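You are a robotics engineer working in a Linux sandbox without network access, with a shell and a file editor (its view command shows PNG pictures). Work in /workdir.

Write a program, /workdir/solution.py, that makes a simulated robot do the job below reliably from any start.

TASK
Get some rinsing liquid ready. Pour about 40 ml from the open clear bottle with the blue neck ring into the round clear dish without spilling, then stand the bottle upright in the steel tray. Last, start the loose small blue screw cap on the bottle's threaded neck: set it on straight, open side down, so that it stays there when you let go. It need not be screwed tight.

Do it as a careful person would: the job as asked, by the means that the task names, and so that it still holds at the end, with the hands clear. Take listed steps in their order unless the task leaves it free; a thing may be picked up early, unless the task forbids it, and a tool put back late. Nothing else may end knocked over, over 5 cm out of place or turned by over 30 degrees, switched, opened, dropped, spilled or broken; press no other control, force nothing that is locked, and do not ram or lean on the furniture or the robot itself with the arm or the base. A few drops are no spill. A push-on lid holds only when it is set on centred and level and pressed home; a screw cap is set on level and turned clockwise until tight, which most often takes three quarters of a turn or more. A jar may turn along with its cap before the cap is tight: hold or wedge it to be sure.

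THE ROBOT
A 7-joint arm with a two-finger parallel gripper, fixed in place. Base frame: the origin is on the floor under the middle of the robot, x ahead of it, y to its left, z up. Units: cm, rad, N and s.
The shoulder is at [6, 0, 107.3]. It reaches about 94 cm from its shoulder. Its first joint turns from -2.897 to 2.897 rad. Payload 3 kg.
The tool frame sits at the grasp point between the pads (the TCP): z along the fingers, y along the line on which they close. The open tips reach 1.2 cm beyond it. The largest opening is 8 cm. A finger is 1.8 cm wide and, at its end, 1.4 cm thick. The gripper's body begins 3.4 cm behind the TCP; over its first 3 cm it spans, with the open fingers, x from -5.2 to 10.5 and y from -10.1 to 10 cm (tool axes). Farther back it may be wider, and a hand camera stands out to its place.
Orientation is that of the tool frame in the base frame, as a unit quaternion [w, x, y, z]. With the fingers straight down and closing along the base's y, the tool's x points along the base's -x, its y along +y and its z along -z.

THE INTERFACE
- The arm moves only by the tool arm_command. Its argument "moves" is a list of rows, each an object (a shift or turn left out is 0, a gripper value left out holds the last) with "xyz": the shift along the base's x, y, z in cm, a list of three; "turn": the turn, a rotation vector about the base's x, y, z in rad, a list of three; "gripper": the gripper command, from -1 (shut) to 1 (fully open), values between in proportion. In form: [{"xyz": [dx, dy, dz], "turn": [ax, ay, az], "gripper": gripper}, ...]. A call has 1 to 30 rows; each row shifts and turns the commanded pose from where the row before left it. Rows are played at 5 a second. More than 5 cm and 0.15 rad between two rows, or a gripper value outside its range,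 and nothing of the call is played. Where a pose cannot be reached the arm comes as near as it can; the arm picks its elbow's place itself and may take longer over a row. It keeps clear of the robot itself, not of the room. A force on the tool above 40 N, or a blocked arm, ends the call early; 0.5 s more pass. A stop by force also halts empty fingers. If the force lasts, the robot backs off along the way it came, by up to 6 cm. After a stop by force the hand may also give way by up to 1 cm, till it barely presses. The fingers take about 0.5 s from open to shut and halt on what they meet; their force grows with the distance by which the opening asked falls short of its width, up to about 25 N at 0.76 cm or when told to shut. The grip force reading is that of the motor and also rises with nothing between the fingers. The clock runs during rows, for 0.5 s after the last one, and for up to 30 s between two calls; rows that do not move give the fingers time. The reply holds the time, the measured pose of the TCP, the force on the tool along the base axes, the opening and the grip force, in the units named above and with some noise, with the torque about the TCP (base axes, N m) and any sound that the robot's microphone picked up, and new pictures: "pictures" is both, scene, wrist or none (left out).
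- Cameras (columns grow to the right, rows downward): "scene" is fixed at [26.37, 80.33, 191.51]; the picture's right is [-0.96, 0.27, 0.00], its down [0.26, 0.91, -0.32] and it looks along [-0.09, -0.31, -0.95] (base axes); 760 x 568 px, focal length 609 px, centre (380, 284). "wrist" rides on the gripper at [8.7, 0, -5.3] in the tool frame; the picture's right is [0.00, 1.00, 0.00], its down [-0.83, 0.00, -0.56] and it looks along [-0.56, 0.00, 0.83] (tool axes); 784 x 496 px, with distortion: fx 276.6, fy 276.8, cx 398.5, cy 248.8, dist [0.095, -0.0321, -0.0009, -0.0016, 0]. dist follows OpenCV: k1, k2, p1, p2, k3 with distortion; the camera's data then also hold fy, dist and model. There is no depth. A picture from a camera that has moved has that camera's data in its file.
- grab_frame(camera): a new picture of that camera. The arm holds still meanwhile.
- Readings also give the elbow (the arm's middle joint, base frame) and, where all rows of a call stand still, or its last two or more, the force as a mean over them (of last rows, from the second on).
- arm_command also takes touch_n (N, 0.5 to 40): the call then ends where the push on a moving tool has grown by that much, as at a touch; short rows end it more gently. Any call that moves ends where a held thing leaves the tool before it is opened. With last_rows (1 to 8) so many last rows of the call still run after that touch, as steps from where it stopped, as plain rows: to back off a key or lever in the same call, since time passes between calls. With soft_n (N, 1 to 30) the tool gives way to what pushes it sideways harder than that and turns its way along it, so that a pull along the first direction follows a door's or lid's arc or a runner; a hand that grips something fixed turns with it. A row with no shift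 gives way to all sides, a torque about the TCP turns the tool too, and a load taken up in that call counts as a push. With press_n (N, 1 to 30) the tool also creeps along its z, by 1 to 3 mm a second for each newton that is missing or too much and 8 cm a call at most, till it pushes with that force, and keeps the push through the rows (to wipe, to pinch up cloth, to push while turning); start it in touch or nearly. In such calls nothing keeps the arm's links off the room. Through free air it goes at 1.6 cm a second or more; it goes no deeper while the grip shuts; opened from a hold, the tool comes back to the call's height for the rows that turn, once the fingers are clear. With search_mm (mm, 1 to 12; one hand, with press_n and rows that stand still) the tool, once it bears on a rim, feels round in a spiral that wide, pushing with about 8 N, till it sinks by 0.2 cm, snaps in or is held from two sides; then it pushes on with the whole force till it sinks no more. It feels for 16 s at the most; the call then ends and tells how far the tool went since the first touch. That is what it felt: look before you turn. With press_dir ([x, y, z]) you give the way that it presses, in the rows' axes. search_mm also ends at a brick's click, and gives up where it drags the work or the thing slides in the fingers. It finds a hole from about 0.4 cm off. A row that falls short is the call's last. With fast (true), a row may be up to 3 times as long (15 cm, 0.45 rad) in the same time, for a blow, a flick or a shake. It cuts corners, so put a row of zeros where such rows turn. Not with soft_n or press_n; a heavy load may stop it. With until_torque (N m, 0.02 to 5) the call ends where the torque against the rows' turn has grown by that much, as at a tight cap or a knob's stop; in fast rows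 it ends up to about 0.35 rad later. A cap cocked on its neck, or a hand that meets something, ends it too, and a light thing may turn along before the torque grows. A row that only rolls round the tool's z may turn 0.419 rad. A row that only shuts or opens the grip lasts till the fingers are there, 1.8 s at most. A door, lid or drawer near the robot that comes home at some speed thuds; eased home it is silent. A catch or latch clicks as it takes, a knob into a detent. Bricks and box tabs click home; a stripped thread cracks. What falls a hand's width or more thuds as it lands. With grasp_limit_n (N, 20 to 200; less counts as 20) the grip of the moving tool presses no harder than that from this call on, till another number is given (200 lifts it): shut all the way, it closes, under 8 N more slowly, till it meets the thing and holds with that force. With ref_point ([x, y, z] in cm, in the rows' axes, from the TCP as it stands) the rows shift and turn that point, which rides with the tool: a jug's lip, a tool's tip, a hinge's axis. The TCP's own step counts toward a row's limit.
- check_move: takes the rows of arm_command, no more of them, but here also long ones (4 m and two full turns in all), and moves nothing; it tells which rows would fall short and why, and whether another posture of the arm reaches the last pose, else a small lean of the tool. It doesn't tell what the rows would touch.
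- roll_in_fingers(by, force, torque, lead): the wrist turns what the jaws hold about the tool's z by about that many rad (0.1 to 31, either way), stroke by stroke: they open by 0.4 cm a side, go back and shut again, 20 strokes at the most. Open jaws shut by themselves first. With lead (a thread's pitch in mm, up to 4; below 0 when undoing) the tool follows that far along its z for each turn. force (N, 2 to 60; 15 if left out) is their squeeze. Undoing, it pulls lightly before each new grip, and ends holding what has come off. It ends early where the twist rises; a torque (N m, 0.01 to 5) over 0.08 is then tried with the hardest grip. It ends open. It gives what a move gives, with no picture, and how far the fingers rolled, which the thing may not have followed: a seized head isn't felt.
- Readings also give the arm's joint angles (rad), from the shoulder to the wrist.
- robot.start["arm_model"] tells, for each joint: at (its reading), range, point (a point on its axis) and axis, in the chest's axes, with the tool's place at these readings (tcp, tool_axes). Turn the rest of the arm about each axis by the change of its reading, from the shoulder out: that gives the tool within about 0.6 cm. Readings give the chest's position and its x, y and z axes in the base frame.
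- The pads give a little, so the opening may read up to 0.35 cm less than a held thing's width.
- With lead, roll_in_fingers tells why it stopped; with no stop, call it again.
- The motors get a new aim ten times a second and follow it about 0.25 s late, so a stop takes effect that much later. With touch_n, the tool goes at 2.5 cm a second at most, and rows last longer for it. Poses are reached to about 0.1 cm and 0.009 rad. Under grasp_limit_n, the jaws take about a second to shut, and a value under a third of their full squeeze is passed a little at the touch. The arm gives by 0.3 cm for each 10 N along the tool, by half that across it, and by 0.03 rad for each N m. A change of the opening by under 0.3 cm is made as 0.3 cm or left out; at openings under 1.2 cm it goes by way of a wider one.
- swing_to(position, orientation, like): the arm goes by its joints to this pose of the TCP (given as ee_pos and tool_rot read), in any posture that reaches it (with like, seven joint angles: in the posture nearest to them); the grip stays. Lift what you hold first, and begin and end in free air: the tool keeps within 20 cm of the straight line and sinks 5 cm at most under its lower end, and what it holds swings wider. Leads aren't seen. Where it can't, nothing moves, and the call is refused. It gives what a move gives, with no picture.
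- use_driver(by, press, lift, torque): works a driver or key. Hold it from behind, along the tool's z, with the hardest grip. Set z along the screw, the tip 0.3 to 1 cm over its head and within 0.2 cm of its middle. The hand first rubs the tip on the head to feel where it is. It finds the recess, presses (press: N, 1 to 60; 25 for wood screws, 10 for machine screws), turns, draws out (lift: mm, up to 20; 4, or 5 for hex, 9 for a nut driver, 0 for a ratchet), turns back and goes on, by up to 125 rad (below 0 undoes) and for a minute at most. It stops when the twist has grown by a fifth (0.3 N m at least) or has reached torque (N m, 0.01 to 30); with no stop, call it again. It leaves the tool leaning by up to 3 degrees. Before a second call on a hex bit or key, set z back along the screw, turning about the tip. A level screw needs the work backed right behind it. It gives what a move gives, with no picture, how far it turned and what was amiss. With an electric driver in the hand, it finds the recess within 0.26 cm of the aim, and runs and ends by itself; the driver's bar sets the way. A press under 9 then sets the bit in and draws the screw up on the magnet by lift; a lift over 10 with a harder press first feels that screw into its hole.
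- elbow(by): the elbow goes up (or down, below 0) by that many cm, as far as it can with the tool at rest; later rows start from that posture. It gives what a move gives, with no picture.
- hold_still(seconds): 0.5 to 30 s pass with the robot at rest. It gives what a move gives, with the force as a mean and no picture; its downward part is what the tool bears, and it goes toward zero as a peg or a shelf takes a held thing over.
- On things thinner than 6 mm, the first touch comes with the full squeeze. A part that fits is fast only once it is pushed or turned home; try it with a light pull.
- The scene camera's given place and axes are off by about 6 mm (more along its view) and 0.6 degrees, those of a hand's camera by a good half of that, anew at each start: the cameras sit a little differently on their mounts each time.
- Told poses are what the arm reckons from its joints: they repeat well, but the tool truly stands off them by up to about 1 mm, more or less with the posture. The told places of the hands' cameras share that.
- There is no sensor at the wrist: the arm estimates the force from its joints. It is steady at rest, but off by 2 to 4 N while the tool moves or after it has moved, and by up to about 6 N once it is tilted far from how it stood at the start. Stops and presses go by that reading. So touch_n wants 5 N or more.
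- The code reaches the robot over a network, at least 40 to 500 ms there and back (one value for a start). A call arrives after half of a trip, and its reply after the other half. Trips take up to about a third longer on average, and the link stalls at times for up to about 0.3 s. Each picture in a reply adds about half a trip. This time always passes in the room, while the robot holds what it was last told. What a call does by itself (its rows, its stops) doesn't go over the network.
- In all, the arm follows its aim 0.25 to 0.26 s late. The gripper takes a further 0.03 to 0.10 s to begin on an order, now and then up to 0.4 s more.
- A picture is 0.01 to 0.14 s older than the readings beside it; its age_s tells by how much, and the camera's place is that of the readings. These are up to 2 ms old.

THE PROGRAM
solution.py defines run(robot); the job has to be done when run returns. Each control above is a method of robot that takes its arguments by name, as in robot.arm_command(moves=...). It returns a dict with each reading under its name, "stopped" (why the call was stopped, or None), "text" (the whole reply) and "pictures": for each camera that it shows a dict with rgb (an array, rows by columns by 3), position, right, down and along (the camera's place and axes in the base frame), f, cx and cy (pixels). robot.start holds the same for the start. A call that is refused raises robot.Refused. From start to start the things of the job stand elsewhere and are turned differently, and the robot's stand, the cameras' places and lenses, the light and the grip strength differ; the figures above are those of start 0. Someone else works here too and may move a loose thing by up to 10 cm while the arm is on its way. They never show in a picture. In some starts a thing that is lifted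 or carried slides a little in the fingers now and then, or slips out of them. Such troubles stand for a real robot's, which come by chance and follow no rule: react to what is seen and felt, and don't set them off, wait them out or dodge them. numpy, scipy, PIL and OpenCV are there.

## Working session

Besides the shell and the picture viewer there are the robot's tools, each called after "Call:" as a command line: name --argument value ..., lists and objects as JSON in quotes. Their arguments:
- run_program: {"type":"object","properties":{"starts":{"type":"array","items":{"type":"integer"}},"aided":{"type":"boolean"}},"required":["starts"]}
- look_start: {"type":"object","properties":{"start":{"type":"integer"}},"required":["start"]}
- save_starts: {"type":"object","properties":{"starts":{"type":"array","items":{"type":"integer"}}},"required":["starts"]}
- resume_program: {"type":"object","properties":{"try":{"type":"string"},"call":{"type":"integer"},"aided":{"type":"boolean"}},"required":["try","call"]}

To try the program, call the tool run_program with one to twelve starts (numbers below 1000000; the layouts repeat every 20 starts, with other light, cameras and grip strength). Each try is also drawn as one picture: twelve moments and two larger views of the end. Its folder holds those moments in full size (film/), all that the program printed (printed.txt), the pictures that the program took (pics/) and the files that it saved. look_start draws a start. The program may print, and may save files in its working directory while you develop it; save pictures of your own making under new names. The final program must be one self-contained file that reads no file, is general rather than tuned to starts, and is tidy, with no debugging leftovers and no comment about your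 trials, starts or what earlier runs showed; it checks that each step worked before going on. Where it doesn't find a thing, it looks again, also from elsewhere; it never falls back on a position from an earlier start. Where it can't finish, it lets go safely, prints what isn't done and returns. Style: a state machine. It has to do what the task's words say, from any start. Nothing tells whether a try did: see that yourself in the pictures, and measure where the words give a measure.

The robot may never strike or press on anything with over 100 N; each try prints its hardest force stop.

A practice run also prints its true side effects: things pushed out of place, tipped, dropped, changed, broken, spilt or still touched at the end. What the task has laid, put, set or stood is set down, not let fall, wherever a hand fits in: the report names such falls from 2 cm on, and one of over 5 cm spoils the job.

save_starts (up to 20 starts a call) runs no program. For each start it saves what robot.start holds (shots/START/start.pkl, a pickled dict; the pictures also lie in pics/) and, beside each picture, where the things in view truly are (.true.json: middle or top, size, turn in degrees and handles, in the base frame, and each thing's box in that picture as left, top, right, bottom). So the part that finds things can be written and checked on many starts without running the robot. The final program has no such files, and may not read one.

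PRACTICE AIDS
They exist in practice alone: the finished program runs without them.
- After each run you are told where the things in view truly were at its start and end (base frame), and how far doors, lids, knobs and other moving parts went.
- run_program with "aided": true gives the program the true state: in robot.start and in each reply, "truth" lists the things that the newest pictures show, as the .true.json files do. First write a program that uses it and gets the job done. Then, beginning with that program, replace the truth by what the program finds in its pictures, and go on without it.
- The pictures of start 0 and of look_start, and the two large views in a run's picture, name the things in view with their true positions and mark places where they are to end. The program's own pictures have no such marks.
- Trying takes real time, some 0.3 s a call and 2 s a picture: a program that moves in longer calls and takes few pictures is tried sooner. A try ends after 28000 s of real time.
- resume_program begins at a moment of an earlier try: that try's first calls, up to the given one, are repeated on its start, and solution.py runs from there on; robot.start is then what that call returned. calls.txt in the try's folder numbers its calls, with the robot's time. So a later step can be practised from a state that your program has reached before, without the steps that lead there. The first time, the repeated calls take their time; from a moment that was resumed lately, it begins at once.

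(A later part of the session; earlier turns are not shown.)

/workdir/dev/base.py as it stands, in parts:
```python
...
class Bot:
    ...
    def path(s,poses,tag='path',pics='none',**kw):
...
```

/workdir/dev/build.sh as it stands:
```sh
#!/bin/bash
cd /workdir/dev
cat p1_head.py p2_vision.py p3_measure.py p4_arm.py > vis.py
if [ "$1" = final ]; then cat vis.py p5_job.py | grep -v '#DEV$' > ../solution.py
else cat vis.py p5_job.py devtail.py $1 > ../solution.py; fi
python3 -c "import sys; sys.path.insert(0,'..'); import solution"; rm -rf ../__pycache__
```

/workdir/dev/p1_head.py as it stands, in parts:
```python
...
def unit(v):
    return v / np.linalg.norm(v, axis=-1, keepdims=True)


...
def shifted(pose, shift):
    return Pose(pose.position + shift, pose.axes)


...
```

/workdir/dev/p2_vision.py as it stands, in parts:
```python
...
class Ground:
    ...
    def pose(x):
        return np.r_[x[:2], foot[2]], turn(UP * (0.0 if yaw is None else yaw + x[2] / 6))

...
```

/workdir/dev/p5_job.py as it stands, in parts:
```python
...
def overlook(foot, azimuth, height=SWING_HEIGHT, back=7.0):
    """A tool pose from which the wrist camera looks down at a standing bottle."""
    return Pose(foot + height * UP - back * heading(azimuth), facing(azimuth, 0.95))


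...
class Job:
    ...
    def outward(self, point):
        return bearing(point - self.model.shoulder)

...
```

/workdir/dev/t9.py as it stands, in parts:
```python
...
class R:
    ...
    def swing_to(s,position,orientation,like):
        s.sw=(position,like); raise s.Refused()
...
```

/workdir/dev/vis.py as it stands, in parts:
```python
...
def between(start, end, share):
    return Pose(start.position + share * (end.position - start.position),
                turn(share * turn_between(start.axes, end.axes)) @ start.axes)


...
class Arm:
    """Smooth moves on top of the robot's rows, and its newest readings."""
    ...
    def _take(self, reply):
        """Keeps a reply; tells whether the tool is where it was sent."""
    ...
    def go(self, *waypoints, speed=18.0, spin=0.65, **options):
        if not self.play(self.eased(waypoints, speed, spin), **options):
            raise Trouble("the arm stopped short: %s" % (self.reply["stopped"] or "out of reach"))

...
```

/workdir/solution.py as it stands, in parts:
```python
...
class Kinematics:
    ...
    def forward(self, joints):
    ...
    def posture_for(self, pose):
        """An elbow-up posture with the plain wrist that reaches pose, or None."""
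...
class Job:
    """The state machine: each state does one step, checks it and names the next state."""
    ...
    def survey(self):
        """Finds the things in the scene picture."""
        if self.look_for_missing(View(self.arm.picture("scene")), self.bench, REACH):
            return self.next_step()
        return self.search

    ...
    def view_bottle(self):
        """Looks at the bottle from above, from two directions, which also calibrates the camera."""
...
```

```bash
cd /workdir/dev && sed -n 305,325p p5_job.py; cat p2_vision.py p3_measure.py
```

```text
        foot = self.held_pose().position
        self.arm.grip(OPEN)
        self.carrying = None
        self.things["bottle"] = Sighting(np.r_[foot[:2], min(foot[2], self.bench[2] + TRAY_FLOOR)], None, 1.0)
        self.mount.new_place()
        back = -heading(self.azimuth)
        self.arm.go(shifted(self.arm.aim, 4.5 * back + 1.0 * UP), speed=5.0)
        if self.arm.reply.get("time_s") and self.level: self.dev_level()  #DEV
        self.arm.go(shifted(self.arm.aim, 4.5 * back + 4.0 * UP), shifted(self.arm.aim, 4.5 * back + 11.0 * UP))

    def dev_level(self):  #DEV
        view = self.wrist_view()  #DEV
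        foot = fit_body(view, RING, self.things["bottle"].foot, np.eye(3), 0.8)  #DEV
        if foot is not None: print("    STANDING poured %.1f" % ((self.full_level - self.read_level(view, Pose(foot, np.eye(3)))[0]) * ML_PER_CM))  #DEV
  #DEV
    def free_hand(self):
        """Puts what the hand holds back where it was taken from, or lets it stand where it has slipped to."""
        if self.carrying == "bottle":
            if self.grips(BOTTLE_RADIUS):
                if self.bottle_tilt() > 0.1:
                    self.tip(self.bottle_tilt(), 0.0, 0.5)
# ---------------------------------------------------------------- pictures

def camera_pose(picture):
    u, _, vt = np.linalg.svd(np.c_[picture["right"], picture["down"], picture["along"]])
    return Pose(np.array(picture["position"], float), u @ vt)


class View:
    """One picture with its camera model and its colours relative to the bench mat."""

    def __init__(self, picture, mount=None, pose=None):
        self.told_position, self.told_axes = pose or camera_pose(picture)
        self.focal = np.array([picture["f"], picture.get("fy", picture["f"])], float)
        self.centre = np.array([picture["cx"], picture["cy"]], float)
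        self.dist = np.array(picture.get("dist", np.zeros(5)), float)
        self.remount(np.zeros(6) if mount is None else mount)

        rgb = cv2.GaussianBlur(np.asarray(picture["rgb"], np.float32), (0, 0), 0.7)
        log = np.log(rgb + 15)
        blue = (log[..., 2] - log[..., 0] > 0.45) & (log[..., 1] - log[..., 0] > 0.2)
        mat = np.median(rgb[blue] if blue.any() else rgb.reshape(-1, 3), axis=0)
        log = log - np.log(mat + 15)
        self.light = log.mean(axis=2)
        self.grey = log[..., 0] - log[..., 2]
        self.violet = 0.33 * self.grey - (log[..., 1] - log[..., 2])
        # Linear in the colours and blind to both mat and grey, so blur does not shift its edges.
        self.dye = rgb @ unit(np.cross(np.ones(3), mat) + 1e-6).astype(np.float32) / mat[2]

    def remount(self, mount):
        """Corrects the told camera place by a shift and a turn along its own axes."""
        self.position = self.told_position + self.told_axes @ mount[:3]
        self.axes = self.told_axes @ turn(mount[3:])
        return self

    def project(self, points):
        q = (np.asarray(points) - self.position) @ self.axes
        depth = np.maximum(q[..., 2], 1e-3)
        x, y = q[..., 0] / depth, q[..., 1] / depth
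        k1, k2, p1, p2, k3 = self.dist
        r2 = np.minimum(x * x + y * y, 3.0)
        k = 1 + r2 * (k1 + r2 * (k2 + r2 * k3))
        bounded_x, bounded_y = np.clip(x, -2, 2), np.clip(y, -2, 2)
        xy = bounded_x * bounded_y
        u = x * k + 2 * p1 * xy + p2 * (r2 + 2 * bounded_x ** 2)
        v = y * k + 2 * p2 * xy + p1 * (r2 + 2 * bounded_y ** 2)
        return np.stack([u, v], -1) * self.focal + self.centre

    def shows(self, pixels, border=2):
        rows, columns = self.grey.shape
        return ((pixels >= border) & (pixels <= np.array([columns, rows]) - 1 - border)).all(-1)

    def pixels_per_cm(self, point):
        return self.focal[0] / max((point - self.position) @ self.axes[:, 2], 1.0)


def sample(image, pixels):
    return ndimage.map_coordinates(image, [pixels[..., 1], pixels[..., 0]], order=1, mode="nearest")


class Ground:
    """A square of the bench, onto whose level planes a picture is laid out."""

    STEP = 0.3

    def __init__(self, view, centre, reach):
        self.view = view
        steps = np.arange(-reach, reach + self.STEP, self.STEP)
        self.x, self.y = np.meshgrid(centre[0] + steps, centre[1] + steps)
        self.z = centre[2]
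        self.within = np.hypot(self.x - centre[0], self.y - centre[1]) <= reach

    def lay(self, height, *images):
        points = np.stack([self.x, self.y, np.full_like(self.x, self.z + height)], -1)
        pixels = np.clip(self.view.project(points), -9, 9999).astype(np.float32)
        return [cv2.remap(image.astype(np.float32), pixels, None, cv2.INTER_LINEAR) for image in images]

    def mean(self, layer, reach, region):
        steps = np.arange(-int(reach / self.STEP) - 1, int(reach / self.STEP) + 2) * self.STEP
        kernel = region(*np.meshgrid(steps, steps)).astype(np.float32)
        return cv2.filter2D(layer, -1, kernel / kernel.sum(), borderType=cv2.BORDER_CONSTANT)

    def ring_mean(self, layer, inner, outer):
        return self.mean(layer, outer, lambda x, y: (np.hypot(x, y) >= inner) & (np.hypot(x, y) <= outer))

    def peaks(self, score, least, count=4):
        score = np.where(self.within, score, 0.0)
        for _ in range(count):
            at = np.unravel_index(score.argmax(), score.shape)
            if score[at] < least:
                return
            yield np.array([self.x[at], self.y[at], self.z]), float(score[at]), at
            score[np.hypot(self.x - self.x[at], self.y - self.y[at]) < 4] = 0


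def mat_likeness(view):
    return ramp(np.abs(view.grey), 0.3, 0.18) * ramp(np.abs(view.violet), 0.09, 0.05)


def circle(radius, height, count=72):
    return radius * heading(np.linspace(0, 2 * np.pi, count, endpoint=False)) + height * UP


def rounded_box(half, rounding, height):
    around = heading((np.arange(32) + 0.5) * np.pi / 16)
    return np.sign(around) * np.r_[half - rounding, 0] + rounding * around + height * UP


RING = np.vstack([circle(RING_RADIUS + RING_ROUNDING * np.cos(a), RING_HEIGHT + RING_ROUNDING * np.sin(a))
                  for a in np.linspace(-np.pi / 2, np.pi / 2, 9)])
CAP = np.vstack([circle(CAP_RADIUS, 0), circle(CAP_RADIUS, CAP_HEIGHT)])
DISH = np.vstack([circle(DISH_FOOT_RADIUS, 0), circle(DISH_RADIUS, DISH_HEIGHT)])
TRAY = np.vstack([rounded_box(TRAY_HALF - 0.5, 1.0, 0), rounded_box(TRAY_HALF, 1.3, TRAY_HEIGHT)])

Edges = namedtuple("Edges", "points pixels normals share")
Sighting = namedtuple("Sighting", "foot yaw score")


def trace(view, image, shape, foot, axes, width, least, count=72):
    """Looks for a convex shape's outline, where image falls off outward, within width pixels."""
    corners = view.project(foot + shape @ axes.T)
    hull = cv2.convexHull(corners.astype(np.float32), returnPoints=False)[:, 0]
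    hull = np.r_[hull, hull[0]]
    run = np.r_[0, np.cumsum(np.linalg.norm(np.diff(corners[hull], axis=0), axis=1))]
    along = np.linspace(0, run[-1], count, endpoint=False)
    points = np.stack([np.interp(along, run, shape[hull, k]) for k in range(3)], -1)
    pixels = view.project(foot + points @ axes.T)
    tangents = np.roll(pixels, -1, 0) - np.roll(pixels, 1, 0) + 1e-9
    normals = unit(np.c_[tangents[:, 1], -tangents[:, 0]])
    normals *= np.sign(((pixels - pixels.mean(0)) * normals).sum())
    offsets = np.arange(-width - 2, width + 2.01, 0.125)
    profile = sample(image, pixels[:, None] + offsets[:, None] * normals[:, None])
    fall = -8 * ndimage.gaussian_filter1d(profile, 5, axis=1, order=1)[:, 16:-16]
    offsets = offsets[16:-16]
    best = (fall * (1 - 0.4 * (offsets / width) ** 2)).argmax(1)
    rows = np.arange(count)
    for _ in range(8):
        ahead, behind = np.minimum(best + 1, len(offsets) - 1), np.maximum(best - 1, 0)
        best = np.where(fall[rows, ahead] > fall[rows, best], ahead,
                        np.where(fall[rows, behind] > fall[rows, best], behind, best))
    found = pixels + offsets[best, None] * normals
    good = (fall[rows, best] > least) & (best > 0) & (best < len(offsets) - 1) & view.shows(found)
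    return Edges(points[good], found[good], normals[good], good.mean())


def misfit(view, edges, foot, axes):
    return ((view.project(foot + edges.points @ axes.T) - edges.pixels) * edges.normals).sum(1)


def fit_outline(view, image, shape, foot, least, yaw=None, search=0.8):
    """Shifts an upright shape on the bench (and turns it, if it has a yaw) onto its outline."""
    def pose(x):
        return np.r_[x[:2], foot[2]], turn(UP * (0.0 if yaw is None else yaw + x[2] / 6))

    x = np.r_[foot[:2], 0.0]
    scale = view.pixels_per_cm(foot + shape.mean(0))
    for width in (search, search / 2, search / 4):
        edges = trace(view, image, shape, *pose(x), max(2.5, width * scale), least)
        if edges.share < 0.25:
            return Sighting(foot, yaw, 0.0)
        x = least_squares(lambda x: np.r_[misfit(view, edges, *pose(x)), 0.01 * x[2]], x,
                          loss="soft_l1", f_scale=0.5).x
    close = np.abs(misfit(view, edges, *pose(x))) < max(1.2, 0.15 * scale)
    return Sighting(pose(x)[0], None if yaw is None else yaw + x[2] / 6, edges.share * close.mean())


def bottle_sightings(ground):
    view = ground.view
    violet, = ground.lay(RING_HEIGHT, np.clip(view.violet, -0.02, 0.12))
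    beside = np.maximum(ground.ring_mean(violet, 0, 0.7), ground.ring_mean(violet, 1.9, 2.4))
    score = ramp(ground.ring_mean(violet, 1.1, 1.5) - beside, 0.0, 0.07)
    for height in (2.0, 5.0, 8.0):
        clear, = ground.lay(height, ramp(view.grey, 0.15, 0.3))
        score *= ground.ring_mean(clear, 0, 2.2)
    for foot, value, _ in ground.peaks(score, 0.15):
        fit = fit_outline(view, view.dye, RING, foot, 0.008, search=0.5)
        yield fit._replace(score=np.sqrt(value) * fit.score)


def cap_sightings(ground):
    view = ground.view
    violet, mat = ground.lay(CAP_HEIGHT / 2, ramp(view.violet, 0.06, 0.12), mat_likeness(view))
    score = (ground.ring_mean(violet, 0, 1.2) * (1 - ground.ring_mean(violet, 2.4, 3.2)) ** 3
             * ramp(ground.ring_mean(mat, 2.2, 3.2), -0.2, 0.5))
    for foot, value, _ in ground.peaks(score, 0.4):
        fit = fit_outline(view, view.dye, CAP, foot, 0.008)
        yield fit._replace(score=value * fit.score)


def dish_sightings(ground):
    view = ground.view
    glassy = ramp(view.grey, 0.15, 0.28) * ramp(view.grey, 0.95, 0.75) * ramp(np.abs(view.violet), 0.1, 0.06)
    glassy, mat = ground.lay(DISH_HEIGHT / 2, glassy, mat_likeness(view))
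    score = (ground.ring_mean(glassy, 0, 4.2) * (1 - ground.ring_mean(glassy, 5.4, 7.0))
             * ramp(ground.ring_mean(mat, 5.6, 7.0), 0.0, 0.5))
    for foot, value, _ in ground.peaks(score, 0.35):
        fit = fit_outline(view, np.minimum(view.grey, 0.6), DISH, foot, 0.025, search=1.5)
        yield fit._replace(score=np.sqrt(value) * fit.score)


def tray_sightings(ground):
    view = ground.view
    steel = (ramp(view.grey, 0.55, 0.7) * ramp(view.grey, 1.5, 1.3)
             * ramp(np.abs(view.violet + 0.06), 0.14, 0.09))
    bright, steel, mat = ground.lay(TRAY_HEIGHT / 2, ramp(view.light, -0.6, -0.2), steel, mat_likeness(view))
    yaws = np.arange(12) * np.pi / 12
    scores = []
    for yaw in yaws:
        def beyond(x, y):
            return np.maximum(np.abs(x * np.cos(yaw) + y * np.sin(yaw)) - TRAY_HALF[0],
                              np.abs(y * np.cos(yaw) - x * np.sin(yaw)) - TRAY_HALF[1])
        scores.append(ground.mean(steel, 8, lambda x, y: beyond(x, y) < -0.3) ** 2
                      * ground.mean(mat, 10, lambda x, y: np.abs(beyond(x, y) - 1.1) < 0.6))
    score = np.max(scores, 0) * ramp(ground.ring_mean(bright, 0, 3.5), 0.1, 0.6)
    for foot, value, at in ground.peaks(score, 0.25):
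        yaw = yaws[np.argmax([s[at] for s in scores])]
        fit = fit_outline(view, np.minimum(view.grey, 1.0), TRAY, foot, 0.06, yaw, search=1.5)
        yield fit._replace(score=np.sqrt(value) * fit.score)


FINDERS = {"bottle": bottle_sightings, "cap": cap_sightings, "dish": dish_sightings, "tray": tray_sightings}


def find(name, view, centre, reach):
    """The best sighting of a thing within reach of centre, or None."""
    best = max(FINDERS[name](Ground(view, centre, reach + 8)), key=lambda s: s.score, default=None)
    return best if best is not None and best.score > 0.4 else None


# ---------------------------------------------------------------- close measurements

def fit_body(view, shape, foot, axes, search=0.4):
    """Places a blue shape of known attitude in space by its outline; None if it is not there."""
    start = np.array(foot, float)
    scale = view.pixels_per_cm(foot + axes @ shape.mean(0))
    for width in (search, search / 2, search / 4, 0.0):
        edges = trace(view, view.dye, shape, foot, axes, max(2.0, width * scale), 0.008, count=120)
        if shape is RING:  # its far side is dulled by the neck in front of it
            toward = unit(((view.position - foot) @ axes)[:2])
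            near = edges.points[:, :2] @ toward > -0.5 * RING_RADIUS
            edges = Edges(*(part[near] for part in edges[:3]), near.sum() / 80)
        if edges.share < 0.4:
            return None
        foot = least_squares(lambda x: np.r_[misfit(view, edges, x, axes), 0.05 * (x - start)], foot,
                             loss="cauchy", f_scale=0.4 if width < search else 1.5).x
    close = np.abs(misfit(view, edges, foot, axes)) < 0.9
    return foot if edges.share * close.mean() > 0.5 else None


class Mount:
    """Learns how the wrist camera sits by watching the neck ring from several poses."""

    PRIOR = np.array([0.3, 0.3, 0.45, 0.007, 0.007, 0.007])
    POSE_ERROR, EDGE_ERROR = 0.035, 0.25

    def __init__(self):
        self.correction = np.zeros(6)
        self.sights = []
        self.places = 0

    def new_place(self):
        self.places += 1

    def add(self, view, ring):
        """Takes in one measured ring centre; returns the best place for the ring so far."""
        self.sights.append((self.places, view.told_position, view.told_axes,
                            (ring - view.position) @ view.axes, view.focal[0]))
        places = sorted({sight[0] for sight in self.sights})
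        size = 6 + 3 * len(places)
        rows, values = [np.eye(6, size) / self.PRIOR[:, None]], [np.zeros(6)]
        for place, position, axes, seen, focal in self.sights:
            distance, ray = np.linalg.norm(seen), unit(seen)
            across = self.EDGE_ERROR * distance / focal
            along = across * distance / RING_RADIUS
            weight = (np.outer(ray, ray) / np.hypot(along, self.POSE_ERROR)
                      + (np.eye(3) - np.outer(ray, ray)) / np.hypot(across, self.POSE_ERROR))
            row = np.zeros((3, size))
            row[:, :3], row[:, 3:6] = np.eye(3), np.cross(np.eye(3), seen).T
            column = 6 + 3 * places.index(place)
            row[:, column:column + 3] = -axes.T
            rows.append(weight @ row)
            values.append(weight @ (-seen - position @ axes))
        solution = np.linalg.lstsq(np.vstack(rows), np.concatenate(values), rcond=None)[0]
        self.correction = solution[:6]
        return solution[-3:]


def liquid_level(view, foot, axis, low=2.0, high=9.6):
    """The height of the liquid on the bottle's axis, by its dark far edge, and how clear that is."""
    heights = np.arange(low, high, 0.02)
    away = bearing(foot + axis * RING_HEIGHT / 2 - view.position)
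    angles = np.radians(np.linspace(-80, 80, 65))
    pixels = view.project(foot + heights[:, None, None] * axis + LIQUID_RADIUS * heading(away + angles))
    tangents = np.gradient(pixels, axis=1)
    outward = unit(np.stack([-tangents[..., 1], tangents[..., 0]], -1))
    rise = sample(view.light, pixels + 1.2 * outward) - sample(view.light, pixels - 1.2 * outward)
    evidence = np.tanh(rise / 0.04)
    rows, columns = np.indices(evidence.shape)
    slants = np.linspace(-1, 1, 21) * 0.5 / 0.02
    scores = np.array([ndimage.map_coordinates(evidence, [rows + slant * np.sin(angles), columns], order=1).mean(1)
                       for slant in slants]).max(0)
    return float(heights[scores.argmax()]), float(scores.max())
```

```bash
cd /workdir/dev && cat devtail.py t9.py; ls ../runs; cat ../runs/012_start0/full.txt | head -40; cat ../runs/012_start0/calls.txt | head -20
```

```text
import pickle as _pickle
class _Logged:
    def __init__(s,robot):
        s._r=robot; s.start=robot.start; s.Refused=robot.Refused; s.log=[dict(robot.start,tag='start')]; s.tag=''; s.was={}
    def __getattr__(s,name):
        f=getattr(s._r,name)
        def call(**kw):
            rep=f(**kw)
            s.log.append(dict(rep,tag=name+':'+s.tag,kw=kw))
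            j=s.__dict__.get('job')
            if j is not None and name=='grab_frame':
                s.log[-1]['state']=dict(tag=s.tag,mount=j.mount.correction.copy(),held=None if j.held is None else tuple(j.held),tool=tuple(j.arm.pose),carrying=j.carrying,things={k:tuple(v) for k,v in j.things.items()},opening=j.arm.opening,level=j.level)
            for k,n in _NM.items():
                t=_truth(rep,n)
                if t is None or 'centre' not in t or (j is not None and j.carrying==k): 
                    if j is not None and j.carrying==k: s.was.pop(k,None)
                    continue
                c=np.array(t['centre'])
                if k in s.was and np.linalg.norm(c-s.was[k][0])>0.25: print('   ** MOVED',k,s.was[k],'->',c,'call',len(s.log)-1,'tilt',t.get('tilt'))
                s.was[k]=(c,len(s.log)-1)
            snd=[l for l in rep['text'].split('\n') if 'sound' in l or 'heard' in l]
            if snd: print('   ~~',snd)
            if 'out of reach' in rep['text'] and name!='check_move': print('   !!',[l for l in rep['text'].split('\n') if 'reach' in l])
            if rep['stopped'] and 'as much as was asked' not in rep['stopped']: print('   !! call',len(s.log)-1,rep['stopped'])
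            return rep
        return call
def _truth(rep,name):
    for t in rep.get('truth',[]):
        if t['name']==name: return t
_run=run
def run(robot):
    np.set_printoptions(precision=3,suppress=True,linewidth=170)
    r=_Logged(robot)
    import io,contextlib
    buf=io.StringIO()
    try:
        with contextlib.redirect_stdout(buf): _run(r)
    finally:
        _pickle.dump(r.log,open('log.pkl','wb')); open('full.txt','w').write(buf.getvalue())
        for l in buf.getvalue().split('\n'):
            if any(k in l for k in ('trouble','**','!!','~~','slid','DOSE','STANDING','try','NOT','cap on','not found','give_up')): print(l.strip()[:150])
_NM={'bottle':'alcohol bottle','cap':'lid','dish':'rinsing dish','tray':'steel parts tray'}
def dev_compare(job,name,s):
    t=_truth(job.arm.reply,_NM[name])
    e='' if t is None else (s.foot-np.r_[np.array(t.get('centre',t.get('top')))[:2],t['foot_top_z'][0] if 'foot_top_z' in t else 86])
    print('    see',name,s.foot,'score %.2f'%s.score,'err',e, job.mount.correction if name=='bottle' else '')
import pickle,sys,numpy as np
sys.path.insert(0,'..')
from solution import *
np.set_printoptions(precision=2,suppress=True,linewidth=170)
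class R:
    class Refused(Exception): pass
    def __init__(s,st): s.start=st
    def grab_frame(s,camera): return {'pictures':s.start['pictures']}
    def arm_command(s,**k): return dict(s.start,stopped=None)
    def swing_to(s,position,orientation,like):
        s.sw=(position,like); raise s.Refused()
for k in range(20):
    st=pickle.load(open(f'../shots/{k}/start.pkl','rb'))
    r=R(st); j=Job(r); j.rise=lambda h:None
    import io,contextlib
    with contextlib.redirect_stdout(io.StringIO()):
        try: j.survey(); j.view_bottle()
        except R.Refused: pass
        except Trouble as t: r.sw=None; err=t
    if r.sw is None: print(k,err); continue
    a=np.array(st['joint angles']); b=np.array(r.sw[1])
    P=np.array([j.model.forward(a+t*(b-a))[0].position for t in np.linspace(0,1,21)])
    d=unit(P[-1]-P[0]); off=np.linalg.norm(np.cross(P-P[0],d),axis=1)
    print(k,j.side,a,b,'bow %.1f sink %.1f minz %.1f'%(off.max(),min(P[0,2],P[-1,2])-P[:,2].min(),P[:,2].min()))
002_start13
003_start13
006_start13
007_start13
008_start13
009_start0
009_start1
009_start2
009_start3
009_start4
009_start5
010_start20
010_start24
011_start5
012_start0
012_start1
012_start2
012_start4
012_start5
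0 s: survey
    see bottle [27.78 78.73 86.  ] score 0.83 err [1.28 0.73 0.  ] [0. 0. 0. 0. 0. 0.]
    see cap [13.365 65.844 86.   ] score 1.00 err [1.365 0.844 0.   ] 
    see dish [45.615 67.984 86.   ] score 0.99 err [1.315 0.784 0.   ] 
    see tray [-0.121 66.487 86.   ] score 0.98 err [1.479 0.887 0.   ] 
0 s: view_bottle
    side -1.0 [0.5, 0.47, 0.5]
    side 1.0 [0.39, 0.47, 0.42]
  trouble: it found no way there; nothing moved
5 s: recover
5 s: view_bottle
    side -1.0 [0.5, 0.47, 0.5]
    side 1.0 [0.39, 0.47, 0.42]
  trouble: it found no way there; nothing moved
8 s: recover
8 s: view_bottle
    side -1.0 [0.5, 0.47, 0.5]
    side 1.0 [0.39, 0.47, 0.42]
  trouble: it found no way there; nothing moved
11 s: recover
11 s: view_bottle
    side -1.0 [0.5, 0.47, 0.5]
    side 1.0 [0.39, 0.47, 0.42]
  trouble: it found no way there; nothing moved
13 s: recover
13 s: view_bottle
    side -1.0 [0.5, 0.47, 0.5]
    side 1.0 [0.39, 0.47, 0.42]
  trouble: it found no way there; nothing moved
16 s: recover
16 s: view_bottle
    side -1.0 [0.5, 0.47, 0.5]
    side 1.0 [0.39, 0.47, 0.42]
  trouble: it found no way there; nothing moved
19 s: recover
19 s: view_bottle
    side -1.0 [0.5, 0.47, 0.5]
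    side 1.0 [0.39, 0.47, 0.42]
  trouble: it found no way there; nothing moved
21 s: recover
1 0.2 s grab_frame
2 5.3 s arm_command
3 7.9 s arm_command
4 10.6 s arm_command
5 13.4 s arm_command
6 16.0 s arm_command
7 18.6 s arm_command
8 21.1 s arm_command
9 23.7 s arm_command
10 26.4 s arm_command
11 29.2 s arm_command
```

```bash
cd /workdir/dev && cat > t14.py <<'EOF'
import pickle,sys,numpy as np
sys.path.insert(0,'..')
from solution import *
np.set_printoptions(precision=2,suppress=True,linewidth=170)
class Stop(Exception): pass
class R:
    class Refused(Exception): pass
    def __init__(s,st): s.start=st
    def grab_frame(s,camera): return {'pictures':s.start['pictures']}
    def arm_command(s,**k): return dict(s.start,stopped=None)
for k in [0,1,2,3,4,5,13,20,24]:
    st=pickle.load(open(f'../shots/{k}/start.pkl','rb'))
    r=R(st); j=Job(r); j.rise=lambda h:None
    out=[]
    def sw(pose): out.append(pose); raise Stop()
    j.swing=sw
    import io,contextlib
    with contextlib.redirect_stdout(io.StringIO()):
        try: j.survey(); j.view_bottle()
        except Stop: pass
    a=np.array(st['joint angles']); b=j.model.posture_for(out[0])
    print(k,st['ee_pos'],out[0].position,'\n  ',a,'\n  ',b, 'shoulder',j.model.shoulder)
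    for t in np.linspace(0,1,5):
        p=j.model.forward(a+t*(b-a))[0]
        print('     ',p.position,p.axes[:,2],p.axes[:,0])
print(j.model.range)
EOF
python3 t14.py
```

```text
0 [-12.55, 35.16, 125.71] [ 21.    76.97 116.  ] 
   [ 0.92 -0.78  0.73  2.05  0.49  1.7   1.56] 
   [ 1.51  0.69  0.    0.96 -0.61  1.32 -1.78] shoulder [  6.01   0.01 107.29]
      [-12.49  35.22 125.65] [-0. -0. -1.] [-1. -0.  0.]
      [ -4.37  44.38 132.85] [-0.01  0.1  -0.99] [-0.63 -0.77 -0.08]
      [  6.26  56.24 132.48] [ 0.07  0.16 -0.98] [ 0.13 -0.98 -0.15]
      [ 15.7   67.73 125.55] [ 0.27  0.16 -0.95] [ 0.78 -0.61  0.12]
      [ 20.99  76.93 115.98] [ 0.56  0.15 -0.81] [0.79 0.2  0.58]
1 [3.68, 49.91, 117.76] [ 39.67  56.69 116.  ] 
   [ 0.76 -0.29  0.76  2.01  0.2   1.34  1.45] 
   [ 1.22  0.62 -0.02  0.98 -0.51  1.89 -1.04] shoulder [  6.01   0.01 107.29]
      [  3.73  49.9  117.76] [ 0.  0. -1.] [-1.   -0.01 -0.  ]
      [ 12.17  53.44 121.26] [ 0.01 -0.04 -1.  ] [-0.82 -0.57  0.02]
      [ 22.5   55.94 120.74] [ 0.07 -0.14 -0.99] [-0.41 -0.91  0.1 ]
      [ 32.31  56.9  118.1 ] [ 0.18 -0.3  -0.94] [ 0.07 -0.95  0.31]
      [ 39.67  56.69 116.  ] [ 0.32 -0.48 -0.81] [ 0.45 -0.68  0.58]
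2 [23.6, 42.4, 119.93] [ 16.35  61.79 116.  ] 
   [ 1.14 -0.32  0.03  2.09  0.01  1.38  1.17] 
   [ 1.58  0.46 -0.01  1.23 -0.5   1.82 -0.98] shoulder [  5.99   0.   107.28]
      [ 23.65  42.36 119.94] [ 0.  0. -1.] [-1.  0. -0.]
      [ 23.04  47.44 119.92] [ 0.09 -0.12 -0.99] [-0.79 -0.61  0.  ]
      [ 21.74  52.57 119.18] [ 0.21 -0.22 -0.95] [-0.29 -0.94  0.16]
      [ 19.55  57.46 117.83] [ 0.34 -0.29 -0.89] [ 0.27 -0.88  0.39]
      [ 16.35  61.77 115.99] [ 0.47 -0.34 -0.81] [ 0.66 -0.47  0.58]
3 [40.75, 26.28, 121.83] [ 65.68  26.15 116.  ] 
   [ 0.57 -0.39  0.06  2.1   0.02  1.44  0.63] 
   [ 0.6   0.58 -0.02  1.05 -0.51  1.87 -1.02] shoulder [  6.     0.02 107.31]
      [ 40.74  26.3  121.88] [-0. -0. -1.] [-1.  0.  0.]
      [ 47.58  27.01 122.29] [-0.   -0.14 -0.99] [-0.92 -0.4   0.06]
      [ 54.39  27.21 121.29] [-0.01 -0.29 -0.96] [-0.69 -0.69  0.22]
      [ 60.59  26.89 119.09] [-0.01 -0.44 -0.9 ] [-0.38 -0.83  0.41]
      [ 65.67  26.15 116.  ] [-0.02 -0.58 -0.81] [-0.03 -0.81  0.58]
4 [-18.04, 36.89, 118.33] [  9.75  71.45 116.  ] 
   [ 1.19 -0.56  0.76  2.16  0.38  1.42  1.81] 
   [ 1.69  0.56 -0.01  1.12 -0.61  1.53 -1.44] shoulder [  5.99  -0.01 107.28]
      [-18.03  36.88 118.27] [-0. -0. -1.] [-1. -0.  0.]
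      [-13.21  45.29 123.83] [ 0.01  0.04 -1.  ] [-0.65 -0.76 -0.03]
      [ -5.56  55.24 124.11] [ 0.11  0.05 -0.99] [ 0.07 -1.   -0.05]
      [  2.81  64.4  120.42] [ 0.31  0.04 -0.95] [ 0.7  -0.68  0.2 ]
      [  9.75  71.45 116.  ] [ 0.58  0.01 -0.81] [0.81 0.02 0.58]
5 [27.06, 48.69, 119.45] [ 17.25  73.97 116.  ] 
   [ 1.14 -0.1   0.02  1.87  0.    1.38  1.16] 
   [ 1.57  0.61 -0.01  1.07 -0.62  1.42 -1.6 ] shoulder [  5.99   0.   107.3 ]
      [ 27.03  48.71 119.42] [-0. -0. -1.] [-1. -0.  0.]
      [ 26.57  55.29 119.25] [ 0.15 -0.03 -0.99] [-0.68 -0.73 -0.08]
      [ 24.84  61.95 118.56] [ 0.3  -0.03 -0.95] [ 0.06 -1.    0.05]
      [ 21.74  68.31 117.44] [ 0.45  0.   -0.9 ] [ 0.69 -0.64  0.34]
      [ 17.25  73.96 115.99] [ 0.58  0.06 -0.81] [0.81 0.09 0.58]
13 [-0.1, 43.12, 120.29] [ 15.35  63.69 116.  ] 
   [ 1.22 -0.43  0.4   2.14  0.17  1.41  1.56] 
   [ 1.61  0.54 -0.02  1.11 -0.51  1.85 -1.01] shoulder [  6.01   0.   107.29]
      [ -0.09  43.1  120.32] [ 0. -0. -1.] [-1.  0. -0.]
      [  3.38  48.63 121.9 ] [ 0.06 -0.07 -1.  ] [-0.77 -0.63  0.  ]
      [  7.83  54.35 121.13] [ 0.16 -0.15 -0.97] [-0.24 -0.96  0.11]
      [ 12.15  59.53 118.79] [ 0.31 -0.24 -0.92] [ 0.31 -0.89  0.34]
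      [ 15.35  63.69 116.  ] [ 0.48 -0.33 -0.81] [ 0.67 -0.46  0.58]
20 [30.74, 28.12, 122.43] [ 18.97  76.27 116.  ] 
   [ 0.75 -0.58  0.07  2.24  0.04  1.48  0.81] 
   [ 1.53  0.63  0.01  1.06 -0.62  1.3  -1.76] shoulder [  6.01  -0.02 107.3 ]
      [ 30.75  28.07 122.4 ] [-0. -0. -1.] [-1.  0.  0.]
      [ 33.74  39.14 124.42] [ 0.14 -0.04 -0.99] [-0.66 -0.75 -0.06]
      [ 33.31  52.07 123.9 ] [ 0.29 -0.03 -0.96] [ 0.12 -0.99  0.06]
      [ 28.45  65.12 120.96] [ 0.44  0.04 -0.9 ] [ 0.75 -0.56  0.34]
      [ 18.96  76.26 115.99] [ 0.56  0.16 -0.81] [0.78 0.22 0.58]
24 [38.94, 36.39, 120.58] [  8.31  70.75 116.  ] 
   [ 0.8  -0.22  0.03  1.97  0.01  1.39  0.83] 
   [ 1.72  0.64 -0.02  0.98 -0.59  1.69 -1.32] shoulder [  5.99  -0.01 107.31]
      [ 38.95  36.38 120.56] [-0. -0. -1.] [-1. -0.  0.]
      [ 35.92  46.45 120.71] [ 0.1  -0.1  -0.99] [-0.71 -0.7   0.  ]
      [ 29.83  56.35 119.87] [ 0.25 -0.16 -0.96] [-0.05 -0.99  0.15]
      [ 20.51  64.87 118.22] [ 0.42 -0.15 -0.9 ] [ 0.57 -0.73  0.39]
      [  8.31  70.75 116.  ] [ 0.58 -0.08 -0.81] [ 0.81 -0.11  0.58]
[[-2.86  2.86]
 [-1.73  1.73]
 [-2.86  2.86]
 [ 0.1   3.04]
 [-2.86  2.86]
 [-0.58  3.12]
 [-3.65  2.08]]
```

```bash
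cd /workdir/dev && cat > e5.py <<'EOF'

def run(robot):
    np.set_printoptions(precision=2,suppress=True,linewidth=170)
    j=Job(robot); arm=j.arm
    def tryswing(label,pose,like=None):
        x,y,z,w=Rotation.from_matrix(pose.axes).as_quat()
        kw={} if like is None else dict(like=list(map(float,like)))
        try:
            rep=robot.swing_to(position=pose.position.tolist(),orientation=[w,x,y,z],**kw)
            arm.aim=pose; ok=arm._take(rep)
            print(label,'OK',ok,arm.joints,rep['time_s']); return True
        except robot.Refused as e:
            print(label,'REFUSED',e); return False
    home=arm.pose; a=arm.joints
    j.survey()
    foot=j.things['bottle'].foot
    target=overlook(foot,j.outward(foot)-1.1)
    b=j.model.posture_for(target)
    print(a,b)
    rows=Arm.rows(home,[between(home,target,t) for t in np.linspace(0,1,11)[1:]])
    print(robot.check_move(moves=rows)['text'])
    for share in (0.03,0.1,0.25,0.4,0.5,0.75,1.0):
        m=a+share*(b-a)
        if tryswing('share %.2f'%share,j.model.forward(m)[0],m):
            tryswing('  back',home,a)
    tryswing('nolike',target)
EOF
./build.sh e5.py
```

```text
(no output)
```

Call:
run_program --starts '[0,4]' --aided true

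```text
start 0: the program ran to its end; ended at 6 s after 10 calls; force stops 0; side effects: none; picture: runs/013_start0/film.png
truly, at the start (base frame, cm): alcohol bottle middle [26.5, 78.0, 93.4], turned -134.0 degrees; rinsing dish middle [44.3, 67.2, 88.0], turned -74.0 degrees; steel parts tray top [-1.6, 65.6, 86.3], turned 97.0 degrees; lid middle [12.0, 65.0, 86.8], turned 0.0 degrees
truly, at the end (base frame, cm): alcohol bottle middle [26.5, 78.0, 93.4], turned -134.0 degrees; rinsing dish middle [44.3, 67.2, 88.0], turned -74.0 degrees; steel parts tray top [-1.6, 65.6, 86.3], turned 97.0 degrees; lid middle [12.0, 65.0, 86.8], turned 0.0 degrees
    see bottle [27.78 78.73 86.  ] score 0.83 err [1.28 0.73 0.  ] [0. 0. 0. 0. 0. 0.]
    see cap [13.36 65.84 86.  ] score 1.00 err [1.36 0.84 0.  ] 
    see dish [45.61 67.98 86.  ] score 0.99 err [1.31 0.78 0.  ] 
    see tray [-0.12 66.49 86.  ] score 0.98 err [1.48 0.89 0.  ] 
[ 0.92 -0.78  0.73  2.05  0.49  1.7   1.56] [ 1.52  0.75 -0.    0.84 -0.6   1.4  -1.76]
would fall short: row 5, 6, 7, 8, 9, 10 (row 5: the arm would meet the robot's body; short by 4.1 cm and 0.209 rad; another posture of the arm reaches the last pose)
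share 0.03 REFUSED it found no way there; nothing moved
share 0.10 REFUSED it found no way there; nothing moved
share 0.25 REFUSED it found no way there; nothing moved
share 0.40 REFUSED it found no way there; nothing moved
share 0.50 REFUSED it found no way there; nothing moved
share 0.75 REFUSED it found no way there; nothing moved
share 1.00 REFUSED it found no way there; nothing moved
nolike REFUSED it found no way there; nothing moved

start 4: the program ran to its end; ended at 2 s after 10 calls; force stops 0; side effects: none; picture: runs/013_start4/film.png
truly, at the start (base frame, cm): alcohol bottle middle [16.0, 70.5, 93.4], turned 170.0 degrees; rinsing dish middle [37.3, 69.0, 88.0], turned 149.0 degrees; steel parts tray top [1.8, 68.6, 86.3], turned 3.0 degrees; lid middle [7.0, 60.0, 86.8], turned 0.0 degrees
truly, at the end (base frame, cm): alcohol bottle middle [16.0, 70.5, 93.4], turned 170.0 degrees; rinsing dish middle [37.3, 69.0, 88.0], turned 149.0 degrees; steel parts tray top [1.8, 68.6, 86.3], turned 3.0 degrees; lid middle [7.0, 60.0, 86.8], turned 0.0 degrees
    see bottle [16.75 71.63 86.  ] score 0.82 err [0.75 1.13 0.  ] [0. 0. 0. 0. 0. 0.]
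    see cap [ 7.79 61.3  86.  ] score 0.94 err [0.79 1.3  0.  ] 
    see dish [38.05 70.33 86.  ] score 0.99 err [0.75 1.33 0.  ] 
    see tray [ 2.67 69.95 86.  ] score 0.98 err [0.87 1.35 0.  ] 
[ 1.19 -0.56  0.76  2.16  0.38  1.42  1.81] [ 1.65  0.33  0.01  1.49 -0.65  1.23 -1.61]
would fall short: row 5, 6, 7, 8, 9, 10 (row 5: joint 2, 7 at its end (1 is at the shoulder); short by 3.5 cm and 0.244 rad; another posture of the arm reaches the last pose)
share 0.03 REFUSED it found no way there; nothing moved
share 0.10 REFUSED it found no way there; nothing moved
share 0.25 REFUSED it found no way there; nothing moved
share 0.40 REFUSED it found no way there; nothing moved
share 0.50 REFUSED it found no way there; nothing moved
share 0.75 REFUSED it found no way there; nothing moved
share 1.00 REFUSED it found no way there; nothing moved
nolike REFUSED it found no way there; nothing moved
```

```bash
cd /workdir/dev && cat > e5.py <<'EOF'

def run(robot):
    np.set_printoptions(precision=2,suppress=True,linewidth=170)
    j=Job(robot); arm=j.arm
    def tryswing(label,pose,like=None):
        x,y,z,w=Rotation.from_matrix(pose.axes).as_quat()
        kw={} if like is None else dict(like=list(map(float,like)))
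        try:
            rep=robot.swing_to(position=pose.position.tolist(),orientation=[w,x,y,z],**kw)
            arm.aim=pose; ok=arm._take(rep)
            print(label,'OK',ok,arm.joints,rep['time_s']); return True
        except robot.Refused as e:
            print(label,'REFUSED',e); return False
    import io,contextlib
    with contextlib.redirect_stdout(io.StringIO()): j.survey()
    foot=j.things['bottle'].foot
    target=overlook(foot,j.outward(foot)-1.1)
    b=j.model.posture_for(target)
    for k in range(8):
        print(arm.pose.position,arm.joints,arm.reply['elbow'])
        if tryswing('full',target,b): break
        d=target.position-arm.aim.position; d[2]=0
        arm.go(shifted(arm.aim,unit(d)*min(5,np.linalg.norm(d))))
EOF
./build.sh e5.py; python3 - <<'EOF'
import pickle,numpy as np
for k in range(60):
    st=pickle.load(open(f'/workdir/shots/{k}/start.pkl','rb'))
    print(k,st['ee_pos'],st['joint angles'],st['elbow'])
EOF
```

```text
0 [-12.55, 35.16, 125.71] [0.916, -0.777, 0.733, 2.053, 0.494, 1.703, 1.557] [-9.2, -10.8, 134.09]
1 [3.68, 49.91, 117.76] [0.759, -0.286, 0.763, 2.014, 0.199, 1.339, 1.45] [-0.2, 1.93, 139.3]
2 [23.6, 42.4, 119.93] [1.143, -0.323, 0.028, 2.086, 0.009, 1.377, 1.168] [4.92, -1.91, 139.89]
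3 [40.75, 26.28, 121.83] [0.571, -0.391, 0.063, 2.098, 0.023, 1.435, 0.627] [2.0, -1.91, 139.71]
4 [-18.04, 36.89, 118.33] [1.19, -0.565, 0.763, 2.162, 0.384, 1.422, 1.808] [-3.71, -8.89, 137.21]
5 [27.06, 48.69, 119.45] [1.141, -0.101, 0.021, 1.869, 0.002, 1.375, 1.161] [7.89, 4.59, 139.59]
6 [22.71, 42.89, 119.03] [1.276, -0.319, -0.068, 2.105, -0.021, 1.354, 1.22] [5.9, -2.17, 139.9]
7 [21.57, 43.53, 121.66] [1.194, -0.311, 0.028, 2.03, 0.01, 1.421, 1.22] [5.09, -1.63, 139.88]
8 [20.92, 51.94, 121.84] [1.285, -0.068, 0.007, 1.77, 0.0, 1.44, 1.292] [7.7, 5.81, 139.42]
9 [48.46, -5.61, 125.51] [-0.052, -0.4, -0.061, 2.012, -0.026, 1.529, -0.106] [1.22, -0.31, 139.61]
10 [30.28, 22.67, 118.28] [0.777, -0.724, -0.019, 2.442, -0.01, 1.424, 0.764] [-4.4, -10.49, 136.42]
11 [35.55, 15.95, 122.96] [0.389, -0.696, 0.072, 2.302, 0.047, 1.536, 0.443] [-7.11, -4.81, 136.79]
12 [-13.91, 43.88, 125.12] [1.737, -0.246, 0.223, 1.871, 0.054, 1.51, 1.95] [4.2, -0.18, 139.9]
13 [-0.1, 43.12, 120.29] [1.218, -0.435, 0.403, 2.138, 0.168, 1.41, 1.56] [0.7, -4.91, 139.2]
14 [41.58, 27.13, 123.48] [0.616, -0.351, 0.03, 2.021, 0.01, 1.471, 0.642] [3.29, -1.59, 139.81]
15 [-3.25, 47.55, 123.75] [0.771, -0.375, 0.815, 1.895, 0.271, 1.511, 1.534] [-2.68, -0.1, 138.81]
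16 [34.54, 35.8, 119.2] [0.86, -0.326, 0.031, 2.108, 0.01, 1.358, 0.888] [4.29, -1.59, 139.9]
17 [25.11, 47.75, 123.84] [1.169, -0.143, 0.019, 1.803, 0.003, 1.482, 1.187] [7.29, 3.42, 139.81]
18 [-15.18, 46.08, 122.24] [1.59, -0.185, 0.372, 1.873, 0.066, 1.44, 1.948] [3.02, 1.7, 139.8]
19 [17.72, 45.18, 124.6] [1.278, -0.288, 0.033, 1.932, 0.009, 1.497, 1.309] [5.39, -0.9, 139.88]
20 [30.74, 28.12, 122.43] [0.75, -0.579, 0.073, 2.236, 0.04, 1.484, 0.808] [-2.02, -6.7, 138.21]
21 [30.5, 32.25, 124.36] [0.817, -0.475, 0.08, 2.105, 0.033, 1.513, 0.887] [0.59, -4.79, 139.19]
22 [-12.23, 46.94, 120.12] [1.264, -0.229, 0.607, 1.941, 0.133, 1.395, 1.834] [1.3, 0.89, 139.58]
23 [23.16, 34.03, 117.93] [0.086, -0.838, 0.728, 2.309, 0.518, 1.527, 0.602] [-13.71, 3.8, 133.0]
24 [38.94, 36.39, 120.58] [0.801, -0.223, 0.03, 1.972, 0.007, 1.393, 0.829] [6.49, 0.89, 139.89]
25 [-2.18, 44.47, 115.41] [1.255, -0.377, 0.435, 2.213, 0.162, 1.276, 1.613] [1.3, -3.4, 139.4]
26 [51.94, 15.8, 118.13] [0.323, -0.241, 0.007, 2.051, 0.002, 1.33, 0.33] [6.51, 0.22, 140.01]
27 [22.7, 51.18, 120.18] [1.25, -0.079, 0.005, 1.824, 0.0, 1.395, 1.257] [7.78, 5.51, 139.38]
28 [28.04, 39.86, 114.78] [1.063, -0.325, 0.002, 2.22, 0.002, 1.248, 1.065] [4.92, -1.99, 139.9]
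29 [41.04, 5.3, 124.99] [0.023, -0.628, 0.087, 2.204, 0.052, 1.564, 0.094] [-6.01, 0.39, 137.71]
30 [30.29, 25.76, 120.5] [0.705, -0.649, 0.08, 2.334, 0.049, 1.457, 0.763] [-4.0, -7.61, 137.51]
31 [-13.77, 46.51, 118.66] [1.531, -0.197, 0.403, 1.974, 0.079, 1.347, 1.909] [2.81, 1.41, 139.8]
32 [29.03, 25.65, 118.43] [0.895, -0.684, -0.042, 2.412, -0.026, 1.414, 0.866] [-2.19, -10.78, 137.01]
33 [35.92, 37.62, 125.26] [0.862, -0.243, 0.031, 1.871, 0.007, 1.511, 0.894] [6.11, 0.5, 140.01]
34 [36.78, -14.48, 117.26] [-0.318, -0.705, -0.091, 2.452, -0.063, 1.389, -0.38] [-7.7, 3.72, 136.69]
35 [-17.12, 37.31, 125.7] [0.773, -0.773, 0.885, 1.937, 0.579, 1.728, 1.593] [-11.59, -8.21, 133.61]
36 [17.22, 52.66, 123.86] [1.356, -0.068, 0.005, 1.717, 0.0, 1.492, 1.36] [7.31, 6.0, 139.39]
37 [24.93, 30.98, 125.56] [0.89, -0.599, 0.093, 2.169, 0.052, 1.569, 0.965] [-1.49, -8.09, 138.01]
38 [18.26, 44.98, 125.07] [1.265, -0.286, 0.033, 1.918, 0.01, 1.511, 1.297] [5.4, -0.91, 139.9]
39 [51.7, -21.24, 122.56] [-0.009, -0.194, -0.384, 1.873, -0.073, 1.45, -0.375] [7.42, -3.08, 139.79]
40 [7.13, 44.08, 122.97] [1.107, -0.401, 0.354, 2.053, 0.136, 1.47, 1.421] [1.1, -3.42, 139.41]
41 [-3.05, 51.66, 124.43] [0.478, -0.283, 1.098, 1.744, 0.251, 1.529, 1.548] [-1.98, 4.1, 138.7]
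42 [6.48, 49.68, 119.06] [1.047, -0.23, 0.461, 1.99, 0.106, 1.363, 1.477] [2.78, 1.8, 139.79]
43 [41.04, -15.05, 119.48] [-0.321, -0.564, -0.066, 2.3, -0.035, 1.405, -0.372] [-3.6, 2.59, 138.39]
44 [42.17, 29.31, 124.93] [0.641, -0.29, 0.035, 1.927, 0.01, 1.504, 0.672] [4.9, -0.4, 139.91]
45 [32.16, 26.53, 115.84] [0.798, -0.592, -0.003, 2.414, -0.002, 1.319, 0.794] [-1.5, -7.68, 138.1]
46 [50.35, 2.63, 124.45] [0.019, -0.356, 0.033, 2.002, 0.01, 1.496, 0.047] [2.7, 0.21, 139.78]
47 [-5.78, 39.5, 116.84] [1.463, -0.496, 0.33, 2.288, 0.159, 1.33, 1.716] [2.51, -7.81, 138.82]
48 [7.68, 37.47, 114.98] [1.25, -0.599, 0.227, 2.428, 0.131, 1.304, 1.401] [0.71, -10.0, 137.91]
49 [19.32, 52.57, 123.86] [1.321, -0.056, 0.002, 1.703, 0.0, 1.492, 1.321] [7.6, 6.31, 139.31]
50 [40.65, 26.47, 123.98] [0.572, -0.384, 0.065, 2.039, 0.023, 1.487, 0.63] [2.21, -1.79, 139.71]
51 [41.87, 18.89, 119.32] [0.422, -0.489, 0.051, 2.246, 0.024, 1.382, 0.461] [-1.12, -2.7, 139.1]
52 [-3.88, 38.34, 124.83] [1.29, -0.555, 0.389, 2.11, 0.201, 1.552, 1.621] [0.2, -8.91, 138.21]
53 [42.24, 26.83, 119.36] [0.607, -0.347, 0.026, 2.124, 0.009, 1.365, 0.628] [3.41, -1.5, 139.79]
54 [43.11, -3.43, 120.51] [-0.003, -0.59, -0.068, 2.293, -0.038, 1.438, -0.054] [-4.82, -0.52, 138.09]
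55 [27.09, 42.69, 117.69] [1.093, -0.269, 0.017, 2.091, 0.005, 1.319, 1.108] [5.7, -0.3, 139.99]
56 [26.01, 46.96, 118.44] [1.148, -0.164, 0.017, 1.965, 0.003, 1.34, 1.166] [7.1, 2.8, 139.8]
57 [19.05, 52.7, 124.36] [1.325, -0.051, 0.003, 1.684, 0.002, 1.508, 1.326] [7.58, 6.51, 139.3]
58 [18.39, 50.71, 119.06] [1.318, -0.129, 0.012, 1.909, 0.002, 1.361, 1.33] [6.9, 4.01, 139.7]
59 [18.51, 46.78, 124.03] [1.279, -0.236, 0.026, 1.895, 0.005, 1.482, 1.304] [5.99, 0.7, 139.98]
```

Call:
run_program --starts '[0,4]' --aided true

```text
start 0: the program crashed; ended at 10 s after 7 calls; force stops 0; side effects: none; picture: runs/014_start0/film.png
truly, at the start (base frame, cm): alcohol bottle middle [26.5, 78.0, 93.4], turned -134.0 degrees; rinsing dish middle [44.3, 67.2, 88.0], turned -74.0 degrees; steel parts tray top [-1.6, 65.6, 86.3], turned 97.0 degrees; lid middle [12.0, 65.0, 86.8], turned 0.0 degrees
truly, at the end (base frame, cm): alcohol bottle middle [26.5, 78.0, 93.4], turned -134.0 degrees; rinsing dish middle [44.3, 67.2, 88.0], turned -74.0 degrees; steel parts tray top [-1.6, 65.6, 86.3], turned 97.0 degrees; lid middle [12.0, 65.0, 86.8], turned 0.0 degrees
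[-12.55  35.16 125.71] [ 0.92 -0.78  0.73  2.05  0.49  1.7   1.56] [-9.2, -10.8, 134.09]
full REFUSED it found no way there; nothing moved
[ -9.4   39.1  125.69] [-0.01 -1.4   0.73  1.9   1.03  2.26  0.96] [-24.11, 5.79, 118.7]
full REFUSED it found no way there; nothing moved
[ -6.31  43.06 125.68] [-0.24 -1.46  0.71  1.81  1.16  2.35  0.86] [-22.49, 12.6, 117.01]
full REFUSED it found no way there; nothing moved
Traceback (most recent call last):
  File "solution.py", line 1272, in run
    arm.go(shifted(arm.aim,unit(d)*min(5,np.linalg.norm(d))))
    ~~~~~~^^^^^^^^^^^^^^^^^^^^^^^^^^^^^^^^^^^^^^^^^^^^^^^^^^^
  File "solution.py", line 556, in go
    raise Trouble("the arm stopped short: %s" % (self.reply["stopped"] or "out of reach"))
<run_path>.Trouble: the arm stopped short: out of reach

start 4: the program crashed; ended at 10 s after 9 calls; force stops 0; side effects: none; picture: runs/014_start4/film.png
truly, at the start (base frame, cm): alcohol bottle middle [16.0, 70.5, 93.4], turned 170.0 degrees; rinsing dish middle [37.3, 69.0, 88.0], turned 149.0 degrees; steel parts tray top [1.8, 68.6, 86.3], turned 3.0 degrees; lid middle [7.0, 60.0, 86.8], turned 0.0 degrees
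truly, at the end (base frame, cm): alcohol bottle middle [16.0, 70.5, 93.4], turned 170.0 degrees; rinsing dish middle [37.3, 69.0, 88.0], turned 149.0 degrees; steel parts tray top [1.8, 68.6, 86.3], turned 3.0 degrees; lid middle [7.0, 60.0, 86.8], turned 0.0 degrees; steel parts tray middle [1.8, 68.6, 87.1], turned 5.0 degrees; marker pen middle [-10.5, 78.5, 86.9], turned 4.0 degrees
[-18.04  36.89 118.33] [ 1.19 -0.56  0.76  2.16  0.38  1.42  1.81] [-3.71, -8.89, 137.21]
full REFUSED it found no way there; nothing moved
[-14.75  40.69 118.37] [ 0.52 -0.98  1.01  2.06  0.79  1.7   1.37] [-18.2, -5.69, 128.5]
full REFUSED it found no way there; nothing moved
[-11.48  44.42 118.38] [ 0.12 -1.31  0.98  1.96  1.06  1.98  1.11] [-23.9, 3.3, 120.01]
full REFUSED it found no way there; nothing moved
[ -8.18  48.24 118.32] [-0.07 -1.36  0.98  1.88  1.15  2.05  1.02] [-23.3, 8.99, 118.4]
full REFUSED it found no way there; nothing moved
Traceback (most recent call last):
  File "solution.py", line 1272, in run
    arm.go(shifted(arm.aim,unit(d)*min(5,np.linalg.norm(d))))
    ~~~~~~^^^^^^^^^^^^^^^^^^^^^^^^^^^^^^^^^^^^^^^^^^^^^^^^^^^
  File "solution.py", line 556, in go
    raise Trouble("the arm stopped short: %s" % (self.reply["stopped"] or "out of reach"))
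<run_path>.Trouble: the arm stopped short: out of reach
```

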